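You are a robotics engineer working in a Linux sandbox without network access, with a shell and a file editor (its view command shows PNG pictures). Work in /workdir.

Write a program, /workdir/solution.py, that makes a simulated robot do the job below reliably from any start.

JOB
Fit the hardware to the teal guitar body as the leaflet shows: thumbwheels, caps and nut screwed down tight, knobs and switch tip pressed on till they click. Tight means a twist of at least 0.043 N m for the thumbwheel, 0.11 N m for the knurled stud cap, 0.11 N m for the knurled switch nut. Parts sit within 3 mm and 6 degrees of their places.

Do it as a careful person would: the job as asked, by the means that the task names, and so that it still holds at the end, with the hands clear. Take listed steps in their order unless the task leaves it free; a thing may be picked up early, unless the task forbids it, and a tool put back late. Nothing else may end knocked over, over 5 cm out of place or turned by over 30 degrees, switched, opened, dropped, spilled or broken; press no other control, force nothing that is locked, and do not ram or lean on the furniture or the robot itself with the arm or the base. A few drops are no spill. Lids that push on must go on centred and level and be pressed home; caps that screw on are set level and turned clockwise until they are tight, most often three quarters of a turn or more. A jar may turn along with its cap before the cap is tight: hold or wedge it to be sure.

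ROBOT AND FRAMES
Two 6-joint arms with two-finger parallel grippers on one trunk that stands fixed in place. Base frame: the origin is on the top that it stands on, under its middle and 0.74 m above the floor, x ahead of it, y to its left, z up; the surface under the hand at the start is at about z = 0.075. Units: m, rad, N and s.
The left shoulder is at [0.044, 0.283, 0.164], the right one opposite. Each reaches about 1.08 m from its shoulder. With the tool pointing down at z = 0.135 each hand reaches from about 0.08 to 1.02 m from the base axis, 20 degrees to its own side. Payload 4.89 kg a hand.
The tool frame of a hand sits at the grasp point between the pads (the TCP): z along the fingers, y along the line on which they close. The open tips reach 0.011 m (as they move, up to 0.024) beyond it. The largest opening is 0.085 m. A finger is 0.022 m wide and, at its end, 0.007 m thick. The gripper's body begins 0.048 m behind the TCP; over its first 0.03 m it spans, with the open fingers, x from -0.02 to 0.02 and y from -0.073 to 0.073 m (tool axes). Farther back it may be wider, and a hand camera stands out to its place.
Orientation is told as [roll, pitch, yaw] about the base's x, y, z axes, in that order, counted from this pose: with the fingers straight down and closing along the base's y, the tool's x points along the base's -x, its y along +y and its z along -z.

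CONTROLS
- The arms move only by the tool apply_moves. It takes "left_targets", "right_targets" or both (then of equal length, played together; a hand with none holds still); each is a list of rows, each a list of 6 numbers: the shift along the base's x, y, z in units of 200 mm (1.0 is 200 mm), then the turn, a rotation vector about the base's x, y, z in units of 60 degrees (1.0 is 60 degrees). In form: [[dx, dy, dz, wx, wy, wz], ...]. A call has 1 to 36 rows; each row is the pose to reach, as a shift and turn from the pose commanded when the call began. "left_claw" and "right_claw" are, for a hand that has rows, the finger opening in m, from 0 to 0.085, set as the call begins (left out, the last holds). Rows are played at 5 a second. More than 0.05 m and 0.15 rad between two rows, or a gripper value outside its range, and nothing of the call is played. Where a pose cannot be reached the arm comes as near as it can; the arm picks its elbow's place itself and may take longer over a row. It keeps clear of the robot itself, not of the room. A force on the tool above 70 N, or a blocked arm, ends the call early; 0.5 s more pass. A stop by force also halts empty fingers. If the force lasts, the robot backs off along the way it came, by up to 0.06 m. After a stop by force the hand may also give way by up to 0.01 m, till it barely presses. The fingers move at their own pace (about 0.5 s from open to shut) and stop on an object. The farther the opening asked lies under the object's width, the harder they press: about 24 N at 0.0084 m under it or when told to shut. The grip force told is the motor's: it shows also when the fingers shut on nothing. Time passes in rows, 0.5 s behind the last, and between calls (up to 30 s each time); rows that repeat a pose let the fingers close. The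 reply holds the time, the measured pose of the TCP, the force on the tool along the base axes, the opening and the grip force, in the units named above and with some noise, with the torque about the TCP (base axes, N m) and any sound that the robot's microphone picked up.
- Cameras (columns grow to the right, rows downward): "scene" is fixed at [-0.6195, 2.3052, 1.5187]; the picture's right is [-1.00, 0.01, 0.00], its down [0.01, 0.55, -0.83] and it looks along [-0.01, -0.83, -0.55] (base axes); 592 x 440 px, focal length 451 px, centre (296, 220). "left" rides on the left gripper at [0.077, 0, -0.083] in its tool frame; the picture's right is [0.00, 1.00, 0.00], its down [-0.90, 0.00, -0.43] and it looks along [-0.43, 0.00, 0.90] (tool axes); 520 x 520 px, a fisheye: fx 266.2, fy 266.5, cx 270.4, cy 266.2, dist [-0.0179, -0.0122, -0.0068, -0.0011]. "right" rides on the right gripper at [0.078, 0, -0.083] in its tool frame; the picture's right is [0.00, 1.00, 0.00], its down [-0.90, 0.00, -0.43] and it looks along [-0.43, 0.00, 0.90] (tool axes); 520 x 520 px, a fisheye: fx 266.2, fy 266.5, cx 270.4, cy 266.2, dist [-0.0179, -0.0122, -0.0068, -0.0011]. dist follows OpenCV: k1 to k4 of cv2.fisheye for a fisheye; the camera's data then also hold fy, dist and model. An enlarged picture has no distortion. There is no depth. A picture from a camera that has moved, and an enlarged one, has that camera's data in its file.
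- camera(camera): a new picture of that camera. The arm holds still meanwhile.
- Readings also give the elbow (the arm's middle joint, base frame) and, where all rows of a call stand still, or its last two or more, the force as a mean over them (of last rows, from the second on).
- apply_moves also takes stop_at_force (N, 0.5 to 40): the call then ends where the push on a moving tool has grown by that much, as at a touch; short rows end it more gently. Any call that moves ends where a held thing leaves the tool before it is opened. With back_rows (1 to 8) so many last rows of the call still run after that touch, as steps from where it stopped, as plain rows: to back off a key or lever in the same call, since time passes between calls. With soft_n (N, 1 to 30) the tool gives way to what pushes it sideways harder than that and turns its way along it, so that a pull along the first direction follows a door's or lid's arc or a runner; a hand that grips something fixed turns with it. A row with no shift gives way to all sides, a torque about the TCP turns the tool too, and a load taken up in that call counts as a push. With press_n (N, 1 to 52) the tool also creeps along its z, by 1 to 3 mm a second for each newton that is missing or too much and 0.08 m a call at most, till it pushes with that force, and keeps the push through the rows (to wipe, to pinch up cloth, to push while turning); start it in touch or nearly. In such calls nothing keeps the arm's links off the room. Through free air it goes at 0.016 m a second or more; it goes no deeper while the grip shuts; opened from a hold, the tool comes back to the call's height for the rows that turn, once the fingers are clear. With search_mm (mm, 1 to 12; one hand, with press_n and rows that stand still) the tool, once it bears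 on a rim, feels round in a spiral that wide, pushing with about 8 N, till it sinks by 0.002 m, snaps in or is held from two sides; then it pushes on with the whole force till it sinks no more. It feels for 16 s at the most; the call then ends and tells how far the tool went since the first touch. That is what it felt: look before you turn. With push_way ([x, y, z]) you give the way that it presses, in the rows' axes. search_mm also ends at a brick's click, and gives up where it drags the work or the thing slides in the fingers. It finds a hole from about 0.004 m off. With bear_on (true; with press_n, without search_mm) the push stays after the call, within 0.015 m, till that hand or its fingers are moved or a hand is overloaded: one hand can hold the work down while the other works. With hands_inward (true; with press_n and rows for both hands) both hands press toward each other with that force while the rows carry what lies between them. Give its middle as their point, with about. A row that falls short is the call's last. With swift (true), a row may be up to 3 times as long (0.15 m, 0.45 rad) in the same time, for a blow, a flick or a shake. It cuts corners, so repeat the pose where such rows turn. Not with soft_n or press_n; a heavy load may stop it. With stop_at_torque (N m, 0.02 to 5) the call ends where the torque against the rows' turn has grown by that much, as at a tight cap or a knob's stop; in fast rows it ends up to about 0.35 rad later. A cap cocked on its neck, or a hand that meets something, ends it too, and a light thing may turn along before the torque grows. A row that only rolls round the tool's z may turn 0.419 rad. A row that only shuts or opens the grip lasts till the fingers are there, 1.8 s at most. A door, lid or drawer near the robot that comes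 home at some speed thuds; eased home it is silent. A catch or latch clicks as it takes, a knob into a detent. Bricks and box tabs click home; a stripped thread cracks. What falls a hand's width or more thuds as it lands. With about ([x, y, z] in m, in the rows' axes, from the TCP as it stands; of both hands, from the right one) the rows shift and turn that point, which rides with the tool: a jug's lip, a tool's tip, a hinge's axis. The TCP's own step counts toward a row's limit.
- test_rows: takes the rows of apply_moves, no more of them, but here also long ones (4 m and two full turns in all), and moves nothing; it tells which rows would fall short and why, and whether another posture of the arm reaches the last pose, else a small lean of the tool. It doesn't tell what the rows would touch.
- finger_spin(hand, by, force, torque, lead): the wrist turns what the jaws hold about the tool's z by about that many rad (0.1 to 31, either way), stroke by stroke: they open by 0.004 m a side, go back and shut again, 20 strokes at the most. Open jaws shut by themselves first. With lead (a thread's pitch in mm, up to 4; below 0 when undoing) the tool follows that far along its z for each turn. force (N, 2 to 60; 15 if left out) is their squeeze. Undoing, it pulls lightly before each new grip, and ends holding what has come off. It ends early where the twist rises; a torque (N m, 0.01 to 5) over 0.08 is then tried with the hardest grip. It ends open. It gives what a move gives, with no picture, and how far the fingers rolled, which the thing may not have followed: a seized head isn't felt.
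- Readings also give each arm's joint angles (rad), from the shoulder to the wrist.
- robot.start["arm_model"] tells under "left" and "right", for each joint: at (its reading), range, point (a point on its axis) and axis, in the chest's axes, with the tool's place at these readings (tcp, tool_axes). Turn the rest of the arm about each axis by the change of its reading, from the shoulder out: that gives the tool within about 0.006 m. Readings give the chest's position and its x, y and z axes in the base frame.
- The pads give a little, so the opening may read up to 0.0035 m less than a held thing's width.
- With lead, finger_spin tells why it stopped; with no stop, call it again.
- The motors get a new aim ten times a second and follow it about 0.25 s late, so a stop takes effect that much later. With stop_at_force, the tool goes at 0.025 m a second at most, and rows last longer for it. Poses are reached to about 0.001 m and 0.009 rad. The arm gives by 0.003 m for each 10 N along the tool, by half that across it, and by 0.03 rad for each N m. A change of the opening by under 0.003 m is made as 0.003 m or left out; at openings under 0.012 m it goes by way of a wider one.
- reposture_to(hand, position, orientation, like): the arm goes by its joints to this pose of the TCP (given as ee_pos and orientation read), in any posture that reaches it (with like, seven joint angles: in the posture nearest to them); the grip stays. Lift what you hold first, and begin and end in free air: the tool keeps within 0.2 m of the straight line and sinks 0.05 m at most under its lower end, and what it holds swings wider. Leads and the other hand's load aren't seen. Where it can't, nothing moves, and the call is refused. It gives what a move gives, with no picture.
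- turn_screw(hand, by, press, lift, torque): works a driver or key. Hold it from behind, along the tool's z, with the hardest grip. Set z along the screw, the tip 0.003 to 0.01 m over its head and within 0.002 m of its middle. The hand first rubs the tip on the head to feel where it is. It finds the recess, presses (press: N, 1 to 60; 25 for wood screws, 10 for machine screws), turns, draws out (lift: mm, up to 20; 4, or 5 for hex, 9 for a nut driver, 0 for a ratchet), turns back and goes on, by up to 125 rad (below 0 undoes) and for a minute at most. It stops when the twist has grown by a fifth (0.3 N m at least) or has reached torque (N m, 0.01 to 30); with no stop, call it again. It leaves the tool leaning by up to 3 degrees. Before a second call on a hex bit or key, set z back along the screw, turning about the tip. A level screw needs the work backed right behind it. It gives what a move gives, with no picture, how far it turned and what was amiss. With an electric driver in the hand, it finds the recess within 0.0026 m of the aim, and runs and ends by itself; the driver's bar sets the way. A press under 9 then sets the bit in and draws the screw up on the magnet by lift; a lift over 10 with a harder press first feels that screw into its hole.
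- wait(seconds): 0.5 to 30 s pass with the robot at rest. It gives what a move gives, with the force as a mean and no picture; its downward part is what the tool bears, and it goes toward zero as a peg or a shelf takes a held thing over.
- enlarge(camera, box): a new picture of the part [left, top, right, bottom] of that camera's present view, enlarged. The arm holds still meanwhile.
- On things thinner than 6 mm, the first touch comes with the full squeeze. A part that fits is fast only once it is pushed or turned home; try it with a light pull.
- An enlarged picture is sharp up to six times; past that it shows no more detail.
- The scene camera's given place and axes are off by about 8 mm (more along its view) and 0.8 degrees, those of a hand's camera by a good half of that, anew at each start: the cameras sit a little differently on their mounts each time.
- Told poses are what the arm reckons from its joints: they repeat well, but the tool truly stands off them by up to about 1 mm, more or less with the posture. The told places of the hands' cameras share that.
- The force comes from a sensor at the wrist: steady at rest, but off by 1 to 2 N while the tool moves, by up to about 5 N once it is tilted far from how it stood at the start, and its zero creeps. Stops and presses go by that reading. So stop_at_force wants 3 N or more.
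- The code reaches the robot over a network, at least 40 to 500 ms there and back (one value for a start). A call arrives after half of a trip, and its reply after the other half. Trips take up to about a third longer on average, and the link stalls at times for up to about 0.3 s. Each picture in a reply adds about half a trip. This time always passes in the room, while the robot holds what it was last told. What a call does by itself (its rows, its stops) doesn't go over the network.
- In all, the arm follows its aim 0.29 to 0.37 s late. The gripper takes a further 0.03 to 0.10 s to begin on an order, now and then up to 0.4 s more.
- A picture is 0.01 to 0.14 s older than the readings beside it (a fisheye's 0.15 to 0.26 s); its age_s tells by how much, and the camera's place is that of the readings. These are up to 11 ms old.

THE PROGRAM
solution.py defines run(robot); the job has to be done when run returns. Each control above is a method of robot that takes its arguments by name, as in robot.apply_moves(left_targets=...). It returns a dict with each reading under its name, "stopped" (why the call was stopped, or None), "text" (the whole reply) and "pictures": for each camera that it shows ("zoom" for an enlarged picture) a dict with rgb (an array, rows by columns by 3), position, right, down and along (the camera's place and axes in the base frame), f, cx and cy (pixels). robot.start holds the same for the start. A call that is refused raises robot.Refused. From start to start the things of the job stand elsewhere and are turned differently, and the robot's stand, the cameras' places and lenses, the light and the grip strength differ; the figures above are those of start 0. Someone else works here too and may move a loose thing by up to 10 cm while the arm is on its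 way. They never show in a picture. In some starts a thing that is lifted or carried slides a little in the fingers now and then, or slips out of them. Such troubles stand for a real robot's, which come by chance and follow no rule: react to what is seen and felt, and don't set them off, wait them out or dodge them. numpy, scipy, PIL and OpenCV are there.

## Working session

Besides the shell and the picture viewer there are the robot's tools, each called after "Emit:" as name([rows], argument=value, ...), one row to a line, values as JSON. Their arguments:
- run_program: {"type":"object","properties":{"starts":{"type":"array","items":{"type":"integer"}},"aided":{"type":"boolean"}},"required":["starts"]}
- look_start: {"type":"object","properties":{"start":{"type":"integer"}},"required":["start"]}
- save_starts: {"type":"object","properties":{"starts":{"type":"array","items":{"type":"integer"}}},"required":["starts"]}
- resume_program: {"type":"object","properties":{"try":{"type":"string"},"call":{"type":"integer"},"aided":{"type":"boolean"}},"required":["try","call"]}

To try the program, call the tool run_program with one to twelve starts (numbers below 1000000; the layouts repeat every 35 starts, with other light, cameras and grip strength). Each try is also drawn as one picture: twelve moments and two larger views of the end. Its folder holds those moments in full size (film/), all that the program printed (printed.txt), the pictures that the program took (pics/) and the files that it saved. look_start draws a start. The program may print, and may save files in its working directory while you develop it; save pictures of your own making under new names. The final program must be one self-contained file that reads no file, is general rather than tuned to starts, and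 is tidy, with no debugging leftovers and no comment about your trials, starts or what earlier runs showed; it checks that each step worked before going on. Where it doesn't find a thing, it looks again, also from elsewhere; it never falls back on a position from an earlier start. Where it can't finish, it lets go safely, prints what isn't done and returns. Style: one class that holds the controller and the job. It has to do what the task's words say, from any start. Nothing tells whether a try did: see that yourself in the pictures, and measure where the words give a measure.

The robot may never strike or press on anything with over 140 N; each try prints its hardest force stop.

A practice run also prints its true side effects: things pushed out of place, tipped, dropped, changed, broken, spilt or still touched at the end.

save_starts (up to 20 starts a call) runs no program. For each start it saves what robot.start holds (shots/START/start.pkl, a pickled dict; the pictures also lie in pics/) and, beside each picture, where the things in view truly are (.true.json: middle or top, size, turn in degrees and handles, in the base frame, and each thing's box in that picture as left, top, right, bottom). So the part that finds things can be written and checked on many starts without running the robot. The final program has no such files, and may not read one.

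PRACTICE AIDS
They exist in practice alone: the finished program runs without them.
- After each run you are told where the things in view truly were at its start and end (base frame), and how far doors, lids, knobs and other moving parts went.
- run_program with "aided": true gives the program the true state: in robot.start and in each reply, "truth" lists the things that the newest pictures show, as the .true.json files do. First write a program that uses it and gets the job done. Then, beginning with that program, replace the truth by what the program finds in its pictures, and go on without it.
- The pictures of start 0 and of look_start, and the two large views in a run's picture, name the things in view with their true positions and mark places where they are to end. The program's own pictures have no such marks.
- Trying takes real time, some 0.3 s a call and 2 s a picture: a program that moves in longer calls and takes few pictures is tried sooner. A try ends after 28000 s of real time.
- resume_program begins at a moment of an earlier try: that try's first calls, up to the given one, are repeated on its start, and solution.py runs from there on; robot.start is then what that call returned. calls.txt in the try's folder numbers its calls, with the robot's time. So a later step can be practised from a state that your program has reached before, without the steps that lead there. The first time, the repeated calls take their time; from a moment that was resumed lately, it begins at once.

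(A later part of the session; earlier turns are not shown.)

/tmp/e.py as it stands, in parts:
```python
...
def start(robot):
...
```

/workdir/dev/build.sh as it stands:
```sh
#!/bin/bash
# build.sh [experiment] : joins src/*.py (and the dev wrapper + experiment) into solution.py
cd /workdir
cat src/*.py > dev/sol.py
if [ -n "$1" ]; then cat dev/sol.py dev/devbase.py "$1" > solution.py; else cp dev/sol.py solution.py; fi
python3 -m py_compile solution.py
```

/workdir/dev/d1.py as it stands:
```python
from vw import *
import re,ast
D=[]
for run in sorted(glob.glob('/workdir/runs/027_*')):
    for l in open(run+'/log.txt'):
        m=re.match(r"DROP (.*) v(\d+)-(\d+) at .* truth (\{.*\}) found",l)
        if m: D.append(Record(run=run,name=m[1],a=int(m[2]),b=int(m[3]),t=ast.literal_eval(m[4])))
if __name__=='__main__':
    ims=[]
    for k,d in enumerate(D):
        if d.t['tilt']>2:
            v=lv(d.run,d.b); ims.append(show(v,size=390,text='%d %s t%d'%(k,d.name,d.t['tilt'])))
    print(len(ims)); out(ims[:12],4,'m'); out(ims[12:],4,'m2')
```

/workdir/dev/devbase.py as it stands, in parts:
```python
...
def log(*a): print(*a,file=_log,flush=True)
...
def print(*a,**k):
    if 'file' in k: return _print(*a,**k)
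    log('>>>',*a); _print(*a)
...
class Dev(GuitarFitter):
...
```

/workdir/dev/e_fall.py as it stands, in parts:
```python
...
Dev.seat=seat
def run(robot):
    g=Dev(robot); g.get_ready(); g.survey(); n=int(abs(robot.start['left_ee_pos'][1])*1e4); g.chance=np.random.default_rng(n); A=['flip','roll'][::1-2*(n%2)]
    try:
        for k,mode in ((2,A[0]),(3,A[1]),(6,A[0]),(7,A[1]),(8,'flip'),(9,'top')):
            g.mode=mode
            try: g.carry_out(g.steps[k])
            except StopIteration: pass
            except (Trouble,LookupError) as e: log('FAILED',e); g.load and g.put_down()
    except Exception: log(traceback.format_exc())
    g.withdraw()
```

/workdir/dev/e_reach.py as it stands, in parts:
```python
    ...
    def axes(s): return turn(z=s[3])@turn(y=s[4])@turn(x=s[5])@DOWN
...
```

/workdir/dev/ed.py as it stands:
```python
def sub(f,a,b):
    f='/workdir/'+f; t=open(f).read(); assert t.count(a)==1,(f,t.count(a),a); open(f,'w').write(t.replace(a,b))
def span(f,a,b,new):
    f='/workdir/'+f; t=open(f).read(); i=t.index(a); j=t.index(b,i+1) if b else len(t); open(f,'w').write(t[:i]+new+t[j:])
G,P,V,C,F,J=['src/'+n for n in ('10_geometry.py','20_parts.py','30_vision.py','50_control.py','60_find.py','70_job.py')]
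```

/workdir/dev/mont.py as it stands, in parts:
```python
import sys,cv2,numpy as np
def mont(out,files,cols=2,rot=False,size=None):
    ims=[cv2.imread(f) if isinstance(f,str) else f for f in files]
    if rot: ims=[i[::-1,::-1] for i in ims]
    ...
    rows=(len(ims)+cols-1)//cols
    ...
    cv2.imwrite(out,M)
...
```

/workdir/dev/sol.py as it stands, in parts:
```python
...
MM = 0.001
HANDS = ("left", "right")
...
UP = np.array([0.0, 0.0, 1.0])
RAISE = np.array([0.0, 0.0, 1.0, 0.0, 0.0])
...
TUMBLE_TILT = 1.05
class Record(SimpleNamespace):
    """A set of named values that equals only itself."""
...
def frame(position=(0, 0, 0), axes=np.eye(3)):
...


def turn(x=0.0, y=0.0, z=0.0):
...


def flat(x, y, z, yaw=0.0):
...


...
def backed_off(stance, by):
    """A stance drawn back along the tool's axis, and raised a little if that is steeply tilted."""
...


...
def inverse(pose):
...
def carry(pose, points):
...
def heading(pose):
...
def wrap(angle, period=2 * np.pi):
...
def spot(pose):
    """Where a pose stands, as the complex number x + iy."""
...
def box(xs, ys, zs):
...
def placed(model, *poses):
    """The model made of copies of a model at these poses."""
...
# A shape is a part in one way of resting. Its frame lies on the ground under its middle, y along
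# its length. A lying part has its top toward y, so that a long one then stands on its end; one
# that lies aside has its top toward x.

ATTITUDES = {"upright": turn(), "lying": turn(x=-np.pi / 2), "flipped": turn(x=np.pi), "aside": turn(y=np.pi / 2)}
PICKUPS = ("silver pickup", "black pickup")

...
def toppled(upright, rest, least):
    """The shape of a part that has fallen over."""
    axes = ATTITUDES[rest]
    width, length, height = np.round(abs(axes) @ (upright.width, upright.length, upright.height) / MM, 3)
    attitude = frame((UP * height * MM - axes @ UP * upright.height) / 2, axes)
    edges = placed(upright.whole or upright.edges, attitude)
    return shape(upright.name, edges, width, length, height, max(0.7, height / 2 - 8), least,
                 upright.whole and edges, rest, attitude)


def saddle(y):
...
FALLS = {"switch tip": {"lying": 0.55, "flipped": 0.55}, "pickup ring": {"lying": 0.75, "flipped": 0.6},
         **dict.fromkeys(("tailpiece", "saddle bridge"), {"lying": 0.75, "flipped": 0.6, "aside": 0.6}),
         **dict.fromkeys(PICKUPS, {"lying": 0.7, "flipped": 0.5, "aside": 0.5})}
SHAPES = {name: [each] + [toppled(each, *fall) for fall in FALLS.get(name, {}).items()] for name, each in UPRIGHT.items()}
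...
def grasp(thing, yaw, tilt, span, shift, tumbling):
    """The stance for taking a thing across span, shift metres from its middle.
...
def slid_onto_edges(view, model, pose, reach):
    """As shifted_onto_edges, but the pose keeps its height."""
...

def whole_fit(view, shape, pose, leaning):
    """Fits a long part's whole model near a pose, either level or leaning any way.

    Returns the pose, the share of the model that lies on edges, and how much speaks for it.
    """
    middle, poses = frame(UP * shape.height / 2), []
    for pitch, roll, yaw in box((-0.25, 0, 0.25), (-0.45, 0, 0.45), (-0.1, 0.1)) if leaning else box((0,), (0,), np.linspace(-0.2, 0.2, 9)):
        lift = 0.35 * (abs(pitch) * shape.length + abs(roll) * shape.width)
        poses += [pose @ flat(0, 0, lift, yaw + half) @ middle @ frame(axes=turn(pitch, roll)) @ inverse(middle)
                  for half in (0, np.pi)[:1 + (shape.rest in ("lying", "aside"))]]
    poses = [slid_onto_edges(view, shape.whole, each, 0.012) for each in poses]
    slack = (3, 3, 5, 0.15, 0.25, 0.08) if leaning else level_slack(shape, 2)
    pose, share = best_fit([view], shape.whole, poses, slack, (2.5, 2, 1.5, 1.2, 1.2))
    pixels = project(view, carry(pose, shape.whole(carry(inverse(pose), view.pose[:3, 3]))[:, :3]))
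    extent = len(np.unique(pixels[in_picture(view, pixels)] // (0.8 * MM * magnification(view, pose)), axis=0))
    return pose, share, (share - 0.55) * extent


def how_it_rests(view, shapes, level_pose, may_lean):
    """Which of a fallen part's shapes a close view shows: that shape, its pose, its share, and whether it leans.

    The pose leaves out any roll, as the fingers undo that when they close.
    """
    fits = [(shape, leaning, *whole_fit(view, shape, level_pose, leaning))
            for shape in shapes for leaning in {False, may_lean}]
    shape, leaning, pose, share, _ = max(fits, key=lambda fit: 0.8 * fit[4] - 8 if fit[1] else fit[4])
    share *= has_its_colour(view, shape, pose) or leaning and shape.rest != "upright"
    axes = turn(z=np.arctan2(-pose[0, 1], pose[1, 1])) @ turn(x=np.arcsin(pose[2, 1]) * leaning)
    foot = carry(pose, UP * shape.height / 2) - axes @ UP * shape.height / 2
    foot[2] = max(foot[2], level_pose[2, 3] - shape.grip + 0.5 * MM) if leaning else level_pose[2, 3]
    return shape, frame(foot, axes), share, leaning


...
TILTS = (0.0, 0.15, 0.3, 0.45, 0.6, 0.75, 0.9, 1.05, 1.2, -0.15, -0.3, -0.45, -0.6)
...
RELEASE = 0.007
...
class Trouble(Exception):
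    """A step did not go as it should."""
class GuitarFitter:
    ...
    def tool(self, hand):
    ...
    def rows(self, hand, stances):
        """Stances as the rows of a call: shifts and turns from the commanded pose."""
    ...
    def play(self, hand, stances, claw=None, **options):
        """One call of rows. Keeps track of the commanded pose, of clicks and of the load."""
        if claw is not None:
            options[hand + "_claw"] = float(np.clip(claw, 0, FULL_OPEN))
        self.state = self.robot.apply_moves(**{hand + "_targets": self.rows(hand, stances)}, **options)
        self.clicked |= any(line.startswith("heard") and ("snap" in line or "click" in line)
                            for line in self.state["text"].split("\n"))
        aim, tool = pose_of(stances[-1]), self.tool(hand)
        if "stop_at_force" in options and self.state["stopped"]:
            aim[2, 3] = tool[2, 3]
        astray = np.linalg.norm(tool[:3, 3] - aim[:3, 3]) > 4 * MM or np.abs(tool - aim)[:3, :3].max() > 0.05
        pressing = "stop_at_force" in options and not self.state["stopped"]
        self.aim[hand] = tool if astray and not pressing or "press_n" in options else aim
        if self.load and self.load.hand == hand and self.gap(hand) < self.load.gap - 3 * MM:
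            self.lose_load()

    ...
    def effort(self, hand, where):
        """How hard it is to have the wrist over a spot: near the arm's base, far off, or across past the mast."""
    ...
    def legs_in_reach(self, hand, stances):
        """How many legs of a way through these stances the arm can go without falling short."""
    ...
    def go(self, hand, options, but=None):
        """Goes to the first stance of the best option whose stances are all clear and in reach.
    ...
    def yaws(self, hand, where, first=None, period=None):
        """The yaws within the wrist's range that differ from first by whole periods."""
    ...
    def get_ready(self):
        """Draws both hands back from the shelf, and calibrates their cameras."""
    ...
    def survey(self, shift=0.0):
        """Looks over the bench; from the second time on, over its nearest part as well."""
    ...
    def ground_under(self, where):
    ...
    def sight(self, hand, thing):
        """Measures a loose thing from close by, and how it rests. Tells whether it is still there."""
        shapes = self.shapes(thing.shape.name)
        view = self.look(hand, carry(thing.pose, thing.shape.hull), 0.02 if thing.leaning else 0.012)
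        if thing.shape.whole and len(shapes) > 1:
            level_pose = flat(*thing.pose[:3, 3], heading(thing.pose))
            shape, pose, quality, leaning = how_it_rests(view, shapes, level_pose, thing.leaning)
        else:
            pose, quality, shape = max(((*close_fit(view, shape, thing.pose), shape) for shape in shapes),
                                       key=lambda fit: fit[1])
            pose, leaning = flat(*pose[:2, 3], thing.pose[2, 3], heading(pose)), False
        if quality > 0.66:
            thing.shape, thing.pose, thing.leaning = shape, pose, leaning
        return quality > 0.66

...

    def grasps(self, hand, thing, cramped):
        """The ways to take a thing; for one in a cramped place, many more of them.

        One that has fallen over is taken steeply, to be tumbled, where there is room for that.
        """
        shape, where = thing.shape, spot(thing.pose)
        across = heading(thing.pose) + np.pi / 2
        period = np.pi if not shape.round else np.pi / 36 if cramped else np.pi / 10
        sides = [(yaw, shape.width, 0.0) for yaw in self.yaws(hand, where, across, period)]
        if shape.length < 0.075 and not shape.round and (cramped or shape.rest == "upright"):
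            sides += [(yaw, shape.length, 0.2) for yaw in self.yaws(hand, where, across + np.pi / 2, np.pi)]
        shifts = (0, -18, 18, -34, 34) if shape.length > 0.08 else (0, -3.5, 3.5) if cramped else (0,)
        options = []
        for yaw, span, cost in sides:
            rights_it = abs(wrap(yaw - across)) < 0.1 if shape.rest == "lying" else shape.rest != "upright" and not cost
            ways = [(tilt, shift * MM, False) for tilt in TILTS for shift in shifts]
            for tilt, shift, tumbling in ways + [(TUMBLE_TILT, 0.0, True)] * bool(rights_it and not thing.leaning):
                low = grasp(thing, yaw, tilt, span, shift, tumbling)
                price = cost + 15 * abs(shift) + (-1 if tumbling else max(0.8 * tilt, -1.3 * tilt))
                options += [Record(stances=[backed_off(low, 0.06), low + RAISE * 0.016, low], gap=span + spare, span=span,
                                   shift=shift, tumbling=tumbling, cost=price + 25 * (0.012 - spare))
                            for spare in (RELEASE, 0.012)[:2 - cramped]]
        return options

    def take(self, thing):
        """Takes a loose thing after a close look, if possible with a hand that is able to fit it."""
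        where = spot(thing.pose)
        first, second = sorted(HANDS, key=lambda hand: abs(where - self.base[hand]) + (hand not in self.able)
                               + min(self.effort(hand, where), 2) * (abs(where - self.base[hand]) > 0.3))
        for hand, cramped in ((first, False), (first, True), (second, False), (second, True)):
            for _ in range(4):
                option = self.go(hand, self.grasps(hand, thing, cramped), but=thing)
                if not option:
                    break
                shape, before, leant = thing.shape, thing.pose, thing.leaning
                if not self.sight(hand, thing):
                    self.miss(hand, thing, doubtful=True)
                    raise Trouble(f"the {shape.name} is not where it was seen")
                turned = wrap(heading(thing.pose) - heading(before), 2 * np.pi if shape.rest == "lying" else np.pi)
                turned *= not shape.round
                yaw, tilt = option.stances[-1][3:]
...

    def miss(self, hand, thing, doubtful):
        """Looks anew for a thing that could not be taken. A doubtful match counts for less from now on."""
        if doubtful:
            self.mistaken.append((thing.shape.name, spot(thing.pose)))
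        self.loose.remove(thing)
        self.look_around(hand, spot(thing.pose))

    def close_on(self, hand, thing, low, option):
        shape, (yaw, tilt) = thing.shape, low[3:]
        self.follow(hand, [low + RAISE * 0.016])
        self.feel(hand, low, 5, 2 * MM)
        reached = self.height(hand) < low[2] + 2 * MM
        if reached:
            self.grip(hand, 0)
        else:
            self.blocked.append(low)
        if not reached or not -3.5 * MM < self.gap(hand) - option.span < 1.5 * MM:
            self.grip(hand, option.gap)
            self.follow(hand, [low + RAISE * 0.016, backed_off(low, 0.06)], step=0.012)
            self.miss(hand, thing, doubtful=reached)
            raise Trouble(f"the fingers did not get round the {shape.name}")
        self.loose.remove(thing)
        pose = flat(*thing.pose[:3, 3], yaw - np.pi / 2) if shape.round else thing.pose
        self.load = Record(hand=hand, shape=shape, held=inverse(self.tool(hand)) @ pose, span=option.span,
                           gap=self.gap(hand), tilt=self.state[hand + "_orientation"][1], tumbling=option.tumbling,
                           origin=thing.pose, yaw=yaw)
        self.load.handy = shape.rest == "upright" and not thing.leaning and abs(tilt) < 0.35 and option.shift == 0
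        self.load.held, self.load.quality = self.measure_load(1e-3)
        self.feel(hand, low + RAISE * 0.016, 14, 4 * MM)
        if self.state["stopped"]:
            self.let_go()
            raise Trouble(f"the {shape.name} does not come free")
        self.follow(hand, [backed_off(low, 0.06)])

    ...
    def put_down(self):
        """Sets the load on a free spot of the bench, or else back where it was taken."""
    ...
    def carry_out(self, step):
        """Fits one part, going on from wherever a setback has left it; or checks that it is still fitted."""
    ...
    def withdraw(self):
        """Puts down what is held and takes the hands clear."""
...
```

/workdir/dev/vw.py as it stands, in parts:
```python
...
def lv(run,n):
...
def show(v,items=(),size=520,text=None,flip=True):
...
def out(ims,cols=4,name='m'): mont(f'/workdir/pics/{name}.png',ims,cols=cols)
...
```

View /workdir/pics/m.png

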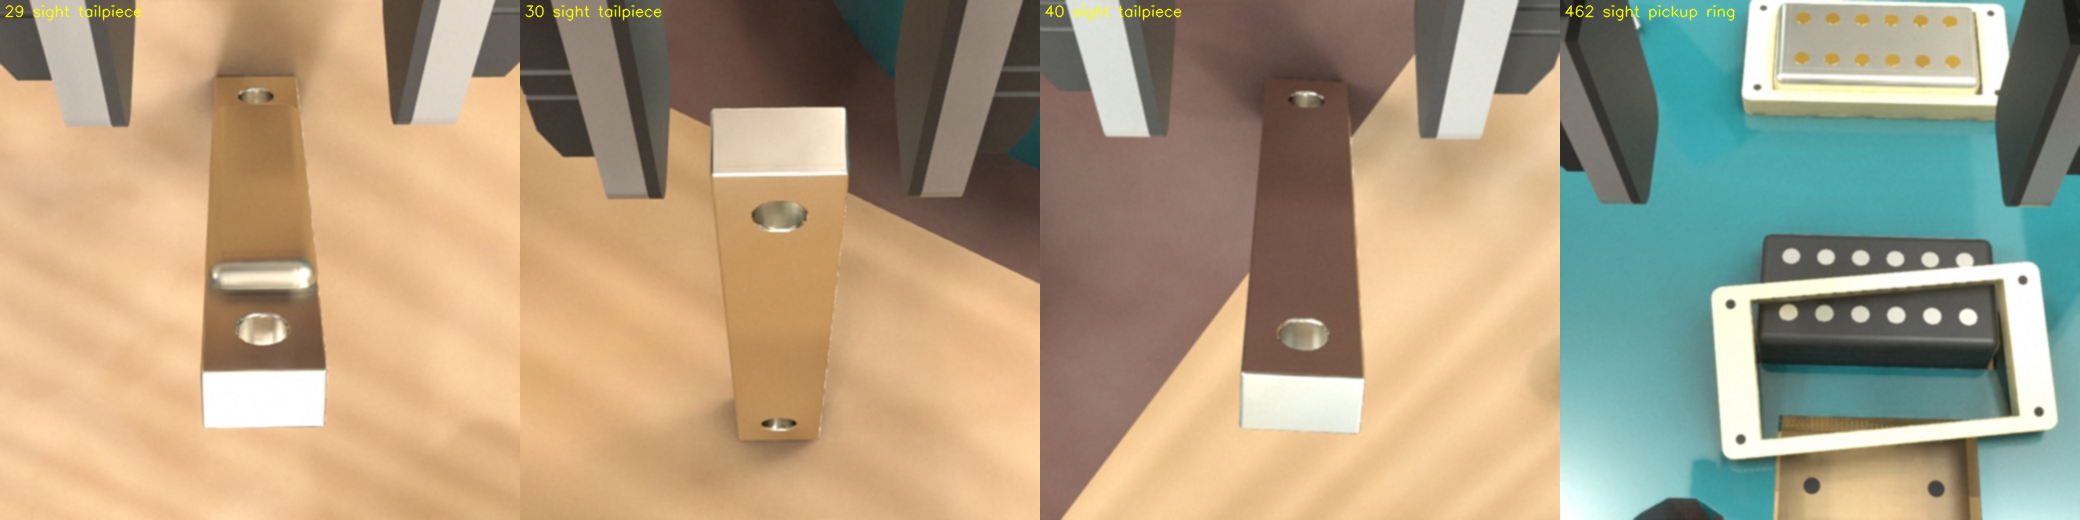

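```bash
cd /workdir/dev && cat > p1.py <<'E'
from ed import *
sub(P,'''# its length. A lying part has its top toward y, so that a long one then stands on its end; one
# that lies aside has its top toward x.

ATTITUDES = {"upright": turn(), "lying": turn(x=-np.pi / 2), "flipped": turn(x=np.pi), "aside": turn(y=np.pi / 2)}''',
'''# its length. A lying part has its top toward y, so that a long one then stands on its end; one
# that lies aside has its top toward x; askew, the bridge rests on its saddles and one edge.

ATTITUDES = {"upright": turn(), "lying": turn(x=-np.pi / 2), "flipped": turn(x=np.pi), "aside": turn(y=np.pi / 2),
             "askew": turn(y=2.58)}''')
span(P,'''    axes = ATTITUDES[rest]''','''    edges = placed(upright.whole or''','''    axes = ATTITUDES[rest]
    corners = box((-0.5, 0.5), (-0.5, 0.5), (0, 1)) * (upright.width, upright.length, upright.height)
    if rest == "askew":
        corners = np.vstack([upright.whole(eye)[:, :3] for eye in (UP, -UP)])
    low, high = (corners @ axes.T).min(axis=0), (corners @ axes.T).max(axis=0)
    width, length, height = np.round((high - low) / MM, 3)
    attitude = frame(-np.r_[(low + high)[:2] / 2, low[2]], axes)
''')
sub(P,'''         **dict.fromkeys(("tailpiece", "saddle bridge"), {"lying": 0.75, "flipped": 0.6, "aside": 0.6}),
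''','''         "tailpiece": {"lying": 0.75, "flipped": 0.6, "aside": 0.6},
         "saddle bridge": {"lying": 0.75, "flipped": 0.6, "aside": 0.6, "askew": 1},
''')
span(V,'def whole_fit','    poses = [slid_onto_edges(view, shape.whole','''def whole_fit(view, shape, pose, leaning, either_way):
    """Fits a long part's whole model near a pose, either level or leaning, and if asked, turned about as well.

    Returns the pose, the share of the model that lies on edges, and how much speaks for it.
    """
    middle, poses = frame(UP * shape.height / 2), []
    turns = ((-0.25, 0, 0.25), (-0.45, 0, 0.45), (-0.1, 0.1)) if leaning else ((0,), (0,), np.linspace(-0.2, 0.2, 9))
    for pitch, roll, yaw in box(*turns):
        lift = 0.35 * (abs(pitch) * shape.length + abs(roll) * shape.width)
        poses += [pose @ flat(0, 0, lift, yaw + half) @ middle @ frame(axes=turn(pitch, roll)) @ inverse(middle)
                  for half in (0, np.pi)[:1 + (either_way and shape.rest not in ("upright", "flipped"))]]
''')
span(V,'def how_it_rests','    shape, leaning, pose, share, _ =','''def how_it_rests(view, shapes, thing, ground):
    """Which of a fallen part's shapes a close view shows: that shape, its pose, its share, and whether it leans.

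    The pose leaves out any roll, as the fingers undo that when they close.
    """
    level_pose = flat(*thing.pose[:2, 3], ground, heading(thing.pose))
    fits = [(shape, leaning, *whole_fit(view, shape, level_pose, leaning, thing.leaning or shape is not thing.shape))
            for shape in shapes for leaning in {False, thing.leaning and shape.rest != "askew"}]
''')
sub(V,'''max(foot[2], level_pose[2, 3] - shape.grip + 0.5 * MM) if leaning else level_pose[2, 3]''','''max(foot[2], ground - shape.grip + 0.5 * MM) if leaning else ground''')
sub(F,'''            level_pose = flat(*thing.pose[:3, 3], heading(thing.pose))
            shape, pose, quality, leaning = how_it_rests(view, shapes, level_pose, thing.leaning)
''','''            ground = self.ground_under(spot(thing.pose)) if thing.leaning else thing.pose[2, 3]
            shape, pose, quality, leaning = how_it_rests(view, shapes, thing, ground)
''')
sub(C,'''        self.state = self.robot.apply_moves(**{hand + "_targets": self.rows(hand, stances)}, **options)
''','''        rows = self.rows(hand, stances)
        lead_in = np.linspace(0, rows[0], int(np.linalg.norm(rows[0][3:]) / 0.135) + 2)[1:-1].tolist()
        self.state = self.robot.apply_moves(**{hand + "_targets": lead_in + rows}, **options)
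''')
span(J,'    def grasps(','    def miss(','''    def grasps(self, hand, thing, cramped):
        """The ways to take a thing; for one in a cramped place, many more of them.

        One that has fallen over is taken steeply, to be tumbled, where there is room for that. One
        that may lean on another is also taken higher up.
        """
        shape, where = thing.shape, spot(thing.pose)
        across = heading(thing.pose) + np.pi / 2
        period = np.pi if not shape.round else np.pi / 36 if cramped else np.pi / 10
        sides = [(yaw, shape.width, 0.0) for yaw in self.yaws(hand, where, across, period)]
        if shape.length < 0.075 and not shape.round and (cramped or shape.rest == "upright"):
            sides += [(yaw, shape.length, 0.2) for yaw in self.yaws(hand, where, across + np.pi / 2, np.pi)]
        shifts = (0, -18, 18, -34, 34) if shape.length > 0.08 else (0, -3.5, 3.5) if cramped else (0,)
        lifts = (0, 5, 10, 14) if cramped and thing.leaning else (0,)
        options = []
        for yaw, span, cost in sides:
            rights_it = abs(wrap(yaw - across)) < 0.1 if shape.rest == "lying" else shape.rest != "upright" and not cost
            ways = [(tilt, shift * MM, lift * MM, False) for tilt in TILTS for shift in shifts for lift in lifts]
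            for tilt, shift, lift, tumbling in ways + [(TUMBLE_TILT, 0, 0, True)] * bool(rights_it and not thing.leaning):
                low = grasp(thing, yaw, tilt, span, shift, tumbling) + RAISE * lift
                price = cost + 15 * abs(shift) + 100 * lift + (-1 if tumbling else max(0.8 * tilt, -1.3 * tilt))
                options += [Record(stances=[backed_off(low, 0.06), low + RAISE * 0.016, low], gap=span + spare, span=span,
                                   shift=shift, lift=lift, tumbling=tumbling, cost=price + 25 * (0.012 - spare))
                            for spare in (RELEASE, 0.012)[:2 - cramped]]
        return options

    def take(self, thing):
        """Takes a loose thing after a close look, if possible with a hand that is able to fit it."""
        where = spot(thing.pose)
        first, second = sorted(HANDS, key=lambda hand: abs(where - self.base[hand]) + (hand not in self.able)
                               + min(self.effort(hand, where), 2) * (abs(where - self.base[hand]) > 0.3))
        for hand, cramped in ((first, False), (first, True), (second, False), (second, True)):
            for _ in range(4):
                option = self.go(hand, self.grasps(hand, thing, cramped), but=thing)
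                if not option:
                    break
                shape, before, leant = thing.shape, thing.pose, thing.leaning
                if not self.sight(hand, thing):
                    self.miss(hand, thing, doubtful=True)
                    raise Trouble(f"the {shape.name} is not where it was seen")
                turned = wrap(heading(thing.pose) - heading(before), 2 * np.pi if shape.rest == "lying" else np.pi)
                turned *= not shape.round
                yaw, tilt = option.stances[-1][3:]
                low = grasp(thing, yaw + turned, tilt, option.span, option.shift, option.tumbling) + RAISE * option.lift
                unmoved = abs(turned) < 0.15 and np.linalg.norm((thing.pose - before)[:3, 3]) < 3 * MM
                as_planned = unmoved and thing.shape is shape and thing.leaning == leant
                if as_planned and self.legs_in_reach(hand, [low + RAISE * 0.016, low]) == 2:
                    return self.close_on(hand, thing, low, option)
        self.miss(self.working or first, thing, doubtful=True)
        raise Trouble(f"there is no way to take the {thing.shape.name}")

''')
sub(J,'''        if not reached or not -3.5 * MM < self.gap(hand) - option.span < 1.5 * MM:''','''        if not reached or not -3.5 * MM < self.gap(hand) - option.span < (5 if thing.leaning else 1.5) * MM:''')
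sub(J,'''held=inverse(self.tool(hand)) @ pose, span=option.span,
                           gap=self.gap(hand), tilt=self.state[hand + "_orientation"][1], tumbling=option.tumbling,
                           origin=thing.pose, yaw=yaw)''','''held=inverse(self.tool(hand)) @ pose, gap=self.gap(hand),
                           span=max(option.span, self.gap(hand) - MM), tilt=self.state[hand + "_orientation"][1],
                           tumbling=option.tumbling, origin=thing.pose, yaw=yaw)''')
E
python3 p1.py && cd .. && dev/build.sh && cd dev && python3 - <<'E'
from vw import *
for n,L in SHAPES.items():
    if len(L)>1:
        for s in L: print(n,s.rest,[round(x*1000,1) for x in (s.width,s.length,s.height,s.grip)],np.round(s.attitude[:3,3]*1000,1),len(s.plan))
E
sed -n "/== STEP 3/,/== STEP 6/p" ../runs/028_start12/log.txt | grep -E "STEP|SABOT|sight|truth|shut|>>>|put_down|FAILED|NONE" | cut -c1-220 | head -30
```

```text
tailpiece upright [17.6, 102.0, 15.0, 3.0] [0. 0. 0.] 100
tailpiece lying [np.float64(17.6), np.float64(15.0), np.float64(102.0), np.float64(43.0)] [-0.  -7.5 51. ] 18
tailpiece flipped [np.float64(17.6), np.float64(102.0), np.float64(15.0), 0.7] [-0. -0. 15.] 142
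tailpiece aside [np.float64(15.0), np.float64(102.0), np.float64(17.6), np.float64(0.8)] [-7.5 -0.   8.8] 86
saddle bridge upright [12.5, 88.0, 13.0, 1.5] [0. 0. 0.] 136
saddle bridge lying [np.float64(12.5), np.float64(13.0), np.float64(88.0), np.float64(36.0)] [-0.  -6.5 44. ] 14
saddle bridge flipped [np.float64(12.5), np.float64(88.0), np.float64(13.0), 0.7] [-0. -0. 13.] 116
saddle bridge aside [np.float64(13.0), np.float64(88.0), np.float64(12.5), 0.7] [-6.5 -0.   6.2] 74
saddle bridge askew [np.float64(15.0), np.float64(88.0), np.float64(13.9), 0.7] [-2.2 -0.  10.6] 35
silver pickup upright [36.0, 68.0, 25.0, 14.0] [0. 0. 0.] 120
silver pickup lying [np.float64(36.0), np.float64(25.0), np.float64(68.0), np.float64(26.0)] [ -0.  -12.5  34. ] 40
silver pickup flipped [np.float64(36.0), np.float64(68.0), np.float64(25.0), np.float64(4.5)] [-0. -0. 25.] 82
silver pickup aside [np.float64(25.0), np.float64(68.0), np.float64(36.0), np.float64(10.0)] [-12.5  -0.   18. ] 66
black pickup upright [36.0, 68.0, 25.0, 14.0] [0. 0. 0.] 120
black pickup lying [np.float64(36.0), np.float64(25.0), np.float64(68.0), np.float64(26.0)] [ -0.  -12.5  34. ] 40
black pickup flipped [np.float64(36.0), np.float64(68.0), np.float64(25.0), np.float64(4.5)] [-0. -0. 25.] 82
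black pickup aside [np.float64(25.0), np.float64(68.0), np.float64(36.0), np.float64(10.0)] [-12.5  -0.   18. ] 66
pickup ring upright [46.0, 90.0, 8.0, 0.5] [0. 0. 0.] 164
pickup ring lying [np.float64(46.0), np.float64(8.0), np.float64(90.0), np.float64(37.0)] [-0. -4. 45.] 40
pickup ring flipped [np.float64(46.0), np.float64(90.0), np.float64(8.0), 0.7] [-0. -0.  8.] 170
switch tip upright [10.0, 10.0, 15.0, 4.0] [0. 0. 0.] 41
switch tip lying [np.float64(10.0), np.float64(15.0), np.float64(10.0), 0.7] [-0.  -7.5  5. ] 34
switch tip flipped [np.float64(10.0), np.float64(10.0), np.float64(15.0), 0.7] [-0.  0. 15.] 45
== STEP 3 saddle bridge call 129 t228
  sight v27 saddle bridge upright True [487.5 467.8   0. ] r[  0.    0.  177.8] d [-0.8 -0.2] q ['0.80']
     truth [0.488, 0.468, 0.007] tilt 0 yaw 178.0
     shut goal [487.5 467.8  25.7] c137 t242 [487.6 468.1  25.3] [0.002, -0.006, 1.533] F [-0.4, -0.1, 1.5] Tz 0.01 gap 12.9 g26 | 
  put_down
     shut goal [505.  470.8  24.9] c154 t275 [505.2 471.   25.6] [-0.002, -0.007, 0.489] F [-0.1, 0.0, 1.1] Tz 0.01 gap 12.9 g27 | 
  put_down
     shut goal [499.4 481.5  22.3] c172 t317 [500.  482.5  21.8] [0.0, 1.047, 2.056] F [-0.9, 2.4, 3.3] Tz -0.06 gap 12.9 g27 | 
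  put_down
     shut goal [490.4 487.3  57.6] c189 t354 [491.2 488.2  58. ] [-0.002, 1.047, 1.006] F [0.0, 2.7, 2.7] Tz 0.14 gap 12.9 g27 | 
  put_down
SABOTAGE flip done
>>> Trying again: flipped.
  sight v34 saddle bridge flipped True [503.4 475.5   0. ] r[  0.    0.  118.1] d [-1.5  0.2] q ['0.44', '0.61', '0.43', '0.52', '0.84', '0.86', '0.64', '0.71']
     truth [0.506, 0.473, 0.006] tilt 148 yaw -62.0
  sight v35 saddle bridge flipped True [503.4 475.5   0. ] r[  0.    0.  118.2] d [0.1 0. ] q ['0.44', '0.40', '0.84', '0.61']
     truth [0.506, 0.473, 0.006] tilt 148 yaw -62.0
     shut goal [503.4 475.5  24.9] c220 t419 [504.2 476.6  25.1] [-0.002, 0.0, 0.49] F [0.1, -0.5, 0.8] Tz 0.01 gap 15.6 g27 | 
>>> Trying again: the fingers did not get round the saddle bridge.
  sight v38 saddle bridge flipped True [501.9 478.6   0. ] r[  0.    0.  118.6] d [-1.8  0.3] q ['0.42', '0.60', '0.52', '0.54', '0.86', '0.80', '0.64', '0.64']
     truth [0.504, 0.475, 0.006] tilt 148 yaw -62.0
  sight v39 saddle bridge flipped True [502.1 478.5   0. ] r[  0.    0.  118.6] d [ 0.2 -0.1] q ['0.42', '0.44', '0.82', '0.63']
     truth [0.504, 0.475, 0.006] tilt 148 yaw -62.0
     shut goal [502.1 478.5  24.9] c243 t466 [502.6 479.3  24.6] [0.0, -0.002, 0.502] F [-0.1, -0.5, 1.1] Tz 0.03 gap 15.6 g27 | 
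>>> Trying again: the fingers did not get round the saddle bridge.
  sight v42 saddle bridge flipped True [501.1 480.    0. ] r[  0.   0. 119.] d [  7.1 -10.7] q ['0.50', '0.49', '0.56', '0.59', '0.68', '0.74', '0.66', '0.62']
     truth [0.503, 0.478, 0.006] tilt 148 yaw -61.0
  sight v43 saddle bridge flipped True [500.5 481.    0. ] r[  0.    0.  119.3] d [-0.5  1.1] q ['0.48', '0.43', '0.78', '0.62']
     truth [0.503, 0.478, 0.006] tilt 148 yaw -61.0
     shut goal [500.5 481.   24.9] c266 t513 [502.  481.7  25.4] [0.0, -0.002, 0.518] F [0.3, -0.8, 0.7] Tz 0.0 gap 15.6 g26 | 
```

```bash
cd /workdir/dev && cat > q2.py <<'E'
from vw import *
import time
def go(run,n,name,rest,xy,yaw,ground,leaning):
    v=lv(run,n); sh=[s for s in SHAPES[name] if s.rest==rest][0]
    t=Record(shape=sh,pose=flat(*xy,ground,np.radians(yaw)),leaning=leaning); t0=time.time()
    s,p,q,l=how_it_rests(v,SHAPES[name],t,ground)
    tr=min([u for u in v.truth if name in u['name']],key=lambda u:abs(complex(*u['centre'][:2])-complex(*xy)))
    print(n,s.rest,l,'%.2f'%q,np.round(carry(p,UP*s.height/2)*1000,1),'h %.1f'%np.degrees(heading(p)),'pitch %.0f'%np.degrees(p[2,1]),'| truth',tr['centre'],tr['tilt'],tr['yaw'],'%.1fs'%(time.time()-t0))
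    return show(v,[(p,s.whole)],size=400)
ims=[go('028_start12',34,'saddle bridge','flipped',(.505,.475),118,0,True),
go('028_start12',35,'saddle bridge','flipped',(.503,.475),118,0,False),
go('028_start12',38,'saddle bridge','aside',(.503,.478),-62,0,True),
go('028_start9',29,'tailpiece','lying',(.205,.171),-60,0,False),
go('028_start9',30,'tailpiece','lying',(.205,.171),-60,0,False),
go('028_start9',462,'pickup ring','flipped',(.450,-.049),97,.042,True)]
out(ims,3)
E
python3 q2.py; (time python3 f3.py) 2>&1 | cut -c1-170 | tail -60
```

```text
34 askew False 0.96 [505.3 473.3   7. ] h -62.0 pitch 0 | truth [0.506, 0.473, 0.006] 148 -62.0 5.3s
35 askew False 0.96 [505.4 473.3   7. ] h -62.0 pitch 0 | truth [0.506, 0.473, 0.006] 148 -62.0 2.2s
38 askew False 0.99 [503.8 476.3   7. ] h -61.5 pitch 0 | truth [0.504, 0.475, 0.006] 148 -62.0 5.8s
29 lying False 0.98 [206.6 171.   51. ] h -58.4 pitch 0 | truth [0.206, 0.17, 0.051] 90 121.0 1.5s
30 lying False 1.00 [206.  170.6  51. ] h -59.8 pitch 0 | truth [0.206, 0.17, 0.051] 90 121.0 1.4s
462 upright True 1.00 [450.8 -48.7  53.6] h 97.2 pitch 1 | truth [0.451, -0.049, 0.053] 18 -83.0 3.4s
 2 pickup ring   t180 | f0.90+ #u0.82+ u0.63+ f0.67+ u0.56+
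        -> True flipped dc [-0.  1.  0.] pitch 0 15s
 3 pickup ring   t  5 | f0.88+ #u0.83+ u0.56(silpic) u0.56+ u0.56+
        -> True upright* dc [-0.  0.  1.] pitch -5 14s
 4 silver pickup t 90 | #a0.92+ f0.89(picrin) f0.88(picrin) f0.71(picrin) a0.61+ a0.57+
        -> True aside dc [-0.  1.  0.] pitch 0 16s
 5 black pickup  t180 | #a0.89(silpic) f0.88(picrin) f0.75(picrin) f0.71(picrin) f0.68+ f0.67(picrin)
        -> True flipped dc [-1.  0. -0.] pitch 0 16s
 6 tailpiece     t 42 | #u0.57+ l0.86-(422,276) a0.71+ a0.68-(367,322) a0.67-(495,261) a0.67-(366,322)
        -> True aside dc [ 1.  3. -3.] pitch 0 16s
 7 saddle bridge t  0 | #u0.84+ f0.82+ u0.54+ u0.52+ a0.62-(346,261)
        -> True upright dc [ 0.  0. -1.] pitch 0 17s
 8 saddle bridge t  0 | #u0.80+ f0.79+ a0.70-(331,300) a0.69-(356,264) a0.66-(345,257) u0.56(taitai)
        -> True upright dc [ 0.  0. -1.] pitch 0 18s
 9 saddle bridge t 90 | #a0.83+ a0.69-(330,300) a0.68-(346,259) a0.66-(362,267) u0.54+ a0.63-(346,311)
        -> True aside dc [ 1. -1. -1.] pitch 0 18s
10 pickup ring   t 20 | f0.80+ #u0.71+ f0.64+ u0.57+ #l0.77-(616,-21)
        -> True flipped* dc [-0. -1. -1.] pitch -0 14s
11 pickup ring   t180 | f0.91+ #u0.82+ #l0.78-(616,142)
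        -> True flipped dc [-0. -1.  0.] pitch 0 14s
14 silver pickup t 16 | f0.83(picrin) #f0.71+ f0.69(picrin) a0.65(picrin) a0.62(picrin) l0.81-(444,95)
        -> True upright* dc [-1. -1. -1.] pitch 2 16s
15 black pickup  t 90 | f0.86(picrin) #a0.59-(386,111) f0.59(picrin) a0.57+ f0.56(picrin) a0.51(picrin)
        -> True aside dc [-1. -0.  0.] pitch 0 15s
16 tailpiece     t180 | #u0.82+ f0.85+ l0.77-(325,289)
        -> True flipped dc [ 0. -1. -1.] pitch 0 17s
17 saddle bridge t 90 | #a0.89+ a0.80-(425,155) a0.72+ u0.59+ a0.68+
        -> True aside dc [ 0. -1. -1.] pitch 0 17s
18 pickup ring   t  5 | f0.85+ #u0.75+ l0.78-(393,17) #l0.76-(550,50) f0.61+ l0.76-(550,63)
        -> True upright dc [ 1. -0. -2.] pitch 0 14s
21 silver pickup t  0 | f0.82(picrin) #u0.58+ f0.63(picrin) f0.58(picrin) f0.56-(460,61) u0.50+
        -> True upright dc [ 0.  0. -1.] pitch 0 16s
22 silver pickup t180 | #f0.91+ a0.60+ f0.50-(461,104)
        -> True flipped dc [-0.  0. -1.] pitch 0 15s
23 black pickup  t  1 | f0.91(silpic) #u0.67+ a0.62-(390,52) a0.53(silpic) a0.52-(402,54) u0.46-(434,191)
        -> True upright dc [0. 0. 1.] pitch 0 15s
24 black pickup  t  3 | f0.83(picrin) f0.72(picrin) #u0.60+ f0.63(picrin) u0.56+ f0.58(picrin)
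        -> True upright* dc [ 1.  0. -1.] pitch -4 16s
25 tailpiece     t  0 | #u0.83+ f0.78+ l0.81-(288,49) u0.47-(266,106) u0.46-(196,126)
        -> True upright dc [ 1.  0. -1.] pitch 0 15s
26 saddle bridge t  0 | #u0.79+ u0.73+ f0.76+ u0.61-(235,145) a0.69-(390,-6) f0.67+
        -> True upright dc [ 0.  0. -1.] pitch 0 16s
28 pickup ring   t169 | f0.85+ #u0.79+ l0.79-(188,176) l0.78-(188,143)
        -> True flipped* dc [ 1. -0. -0.] pitch 3 13s
29 pickup ring   t  4 | f0.80+ #u0.73+ #l0.79-(188,153) l0.78-(188,118) l0.77-(403,245)
        -> True upright dc [ 0. -1.  0.] pitch 0 14s
31 silver pickup t  0 | f0.90(picrin) f0.87(picrin) #u0.65+ f0.58-(502,280) a0.57(picrin) f0.54(picrin)
        -> True upright* dc [-0.  1.  1.] pitch 2 15s
32 silver pickup t 38 | #a0.77+ f0.77(picrin) a0.74-(495,253) a0.69(picrin) f0.67+ l0.76-(441,89)
        -> True upright* dc [-0. -0.  1.] pitch 0 16s
33 black pickup  t  8 | f0.86(picrin) #u0.76+ u0.76+ f0.72(picrin) u0.53-(394,344) u0.52-(388,304)
        -> True upright* dc [-0.  0.  1.] pitch 8 15s
34 tailpiece     t  0 | #u0.87+ f0.80+ l0.79-(262,139)
        -> True upright dc [ 1.  0. -1.] pitch 0 17s
35 tailpiece     t 90 | a0.69+ a0.65+
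        -> True aside dc [-0.  0. -0.] pitch 0 16s

real	3m52.541s
user	7m20.582s
sys	0m17.618s
```

View /workdir/pics/m.png

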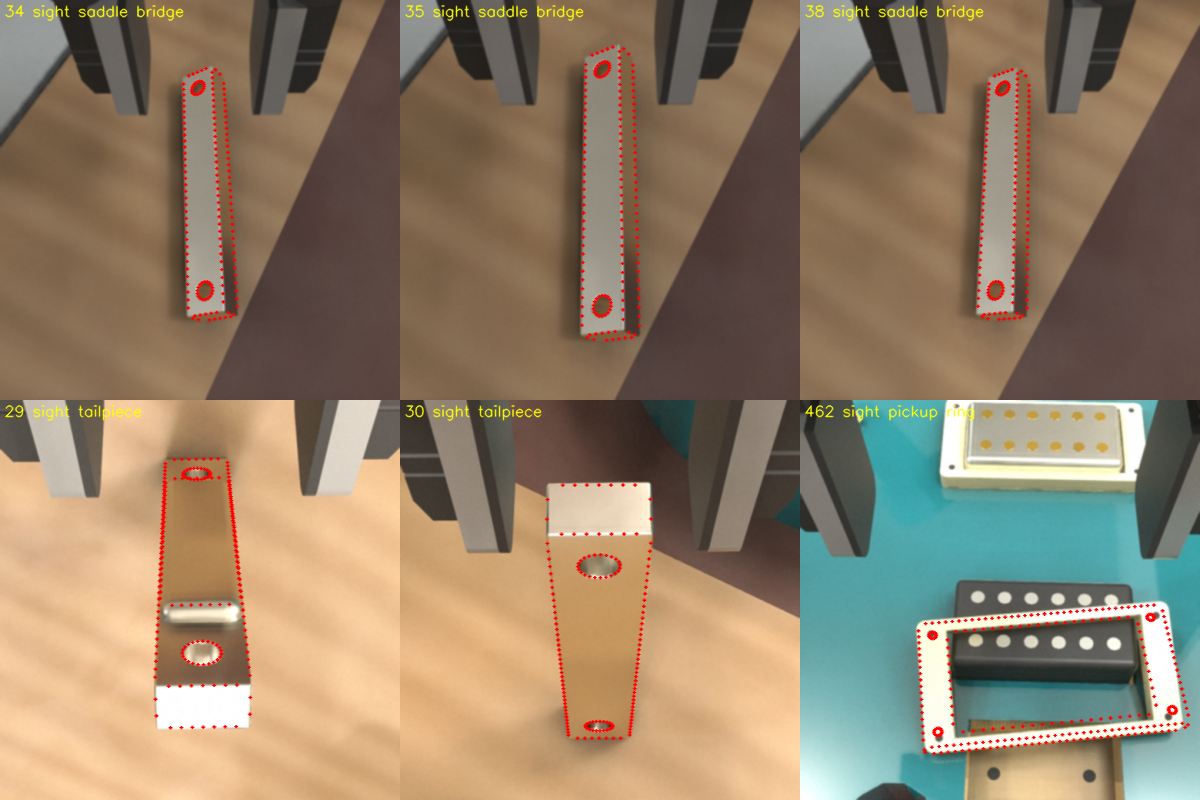

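```bash
cd /workdir && python3 - <<'E'
t=open('dev/e_fall.py').read()
i=t.index('def run(robot):')
t=t[:i]+'''class Late(Exception): pass
_go=Dev.go
def go(self,*a,**k):
    if self.state['time']>self.cap: raise Late()
    return _go(self,*a,**k)
Dev.go=go; Dev.cap=400
def run(robot):
    g=Dev(robot); g.get_ready(); g.survey(); n=int(abs(robot.start['left_ee_pos'][1])*1e4); g.chance=np.random.default_rng(n); A=['flip','roll'][::1-2*(n%2)]
    try:
        for k,mode,cap in ((2,A[0],520),(3,A[1],520),(7,None,200),(9,'top',420)):
            g.mode=mode; g.cap=g.state['time']+cap
            try: g.carry_out(g.steps[k])
            except StopIteration: pass
            except (Trouble,LookupError,Late) as e:
                log('FAILED',repr(e)); g.cap=1e9; g.load and g.put_down()
    except Exception: log(traceback.format_exc())
    g.cap=1e9; g.withdraw()
'''
open('dev/e_fall.py','w').write(t)
E
dev/build.sh dev/e_fall.py
```

```text
(no output)
```

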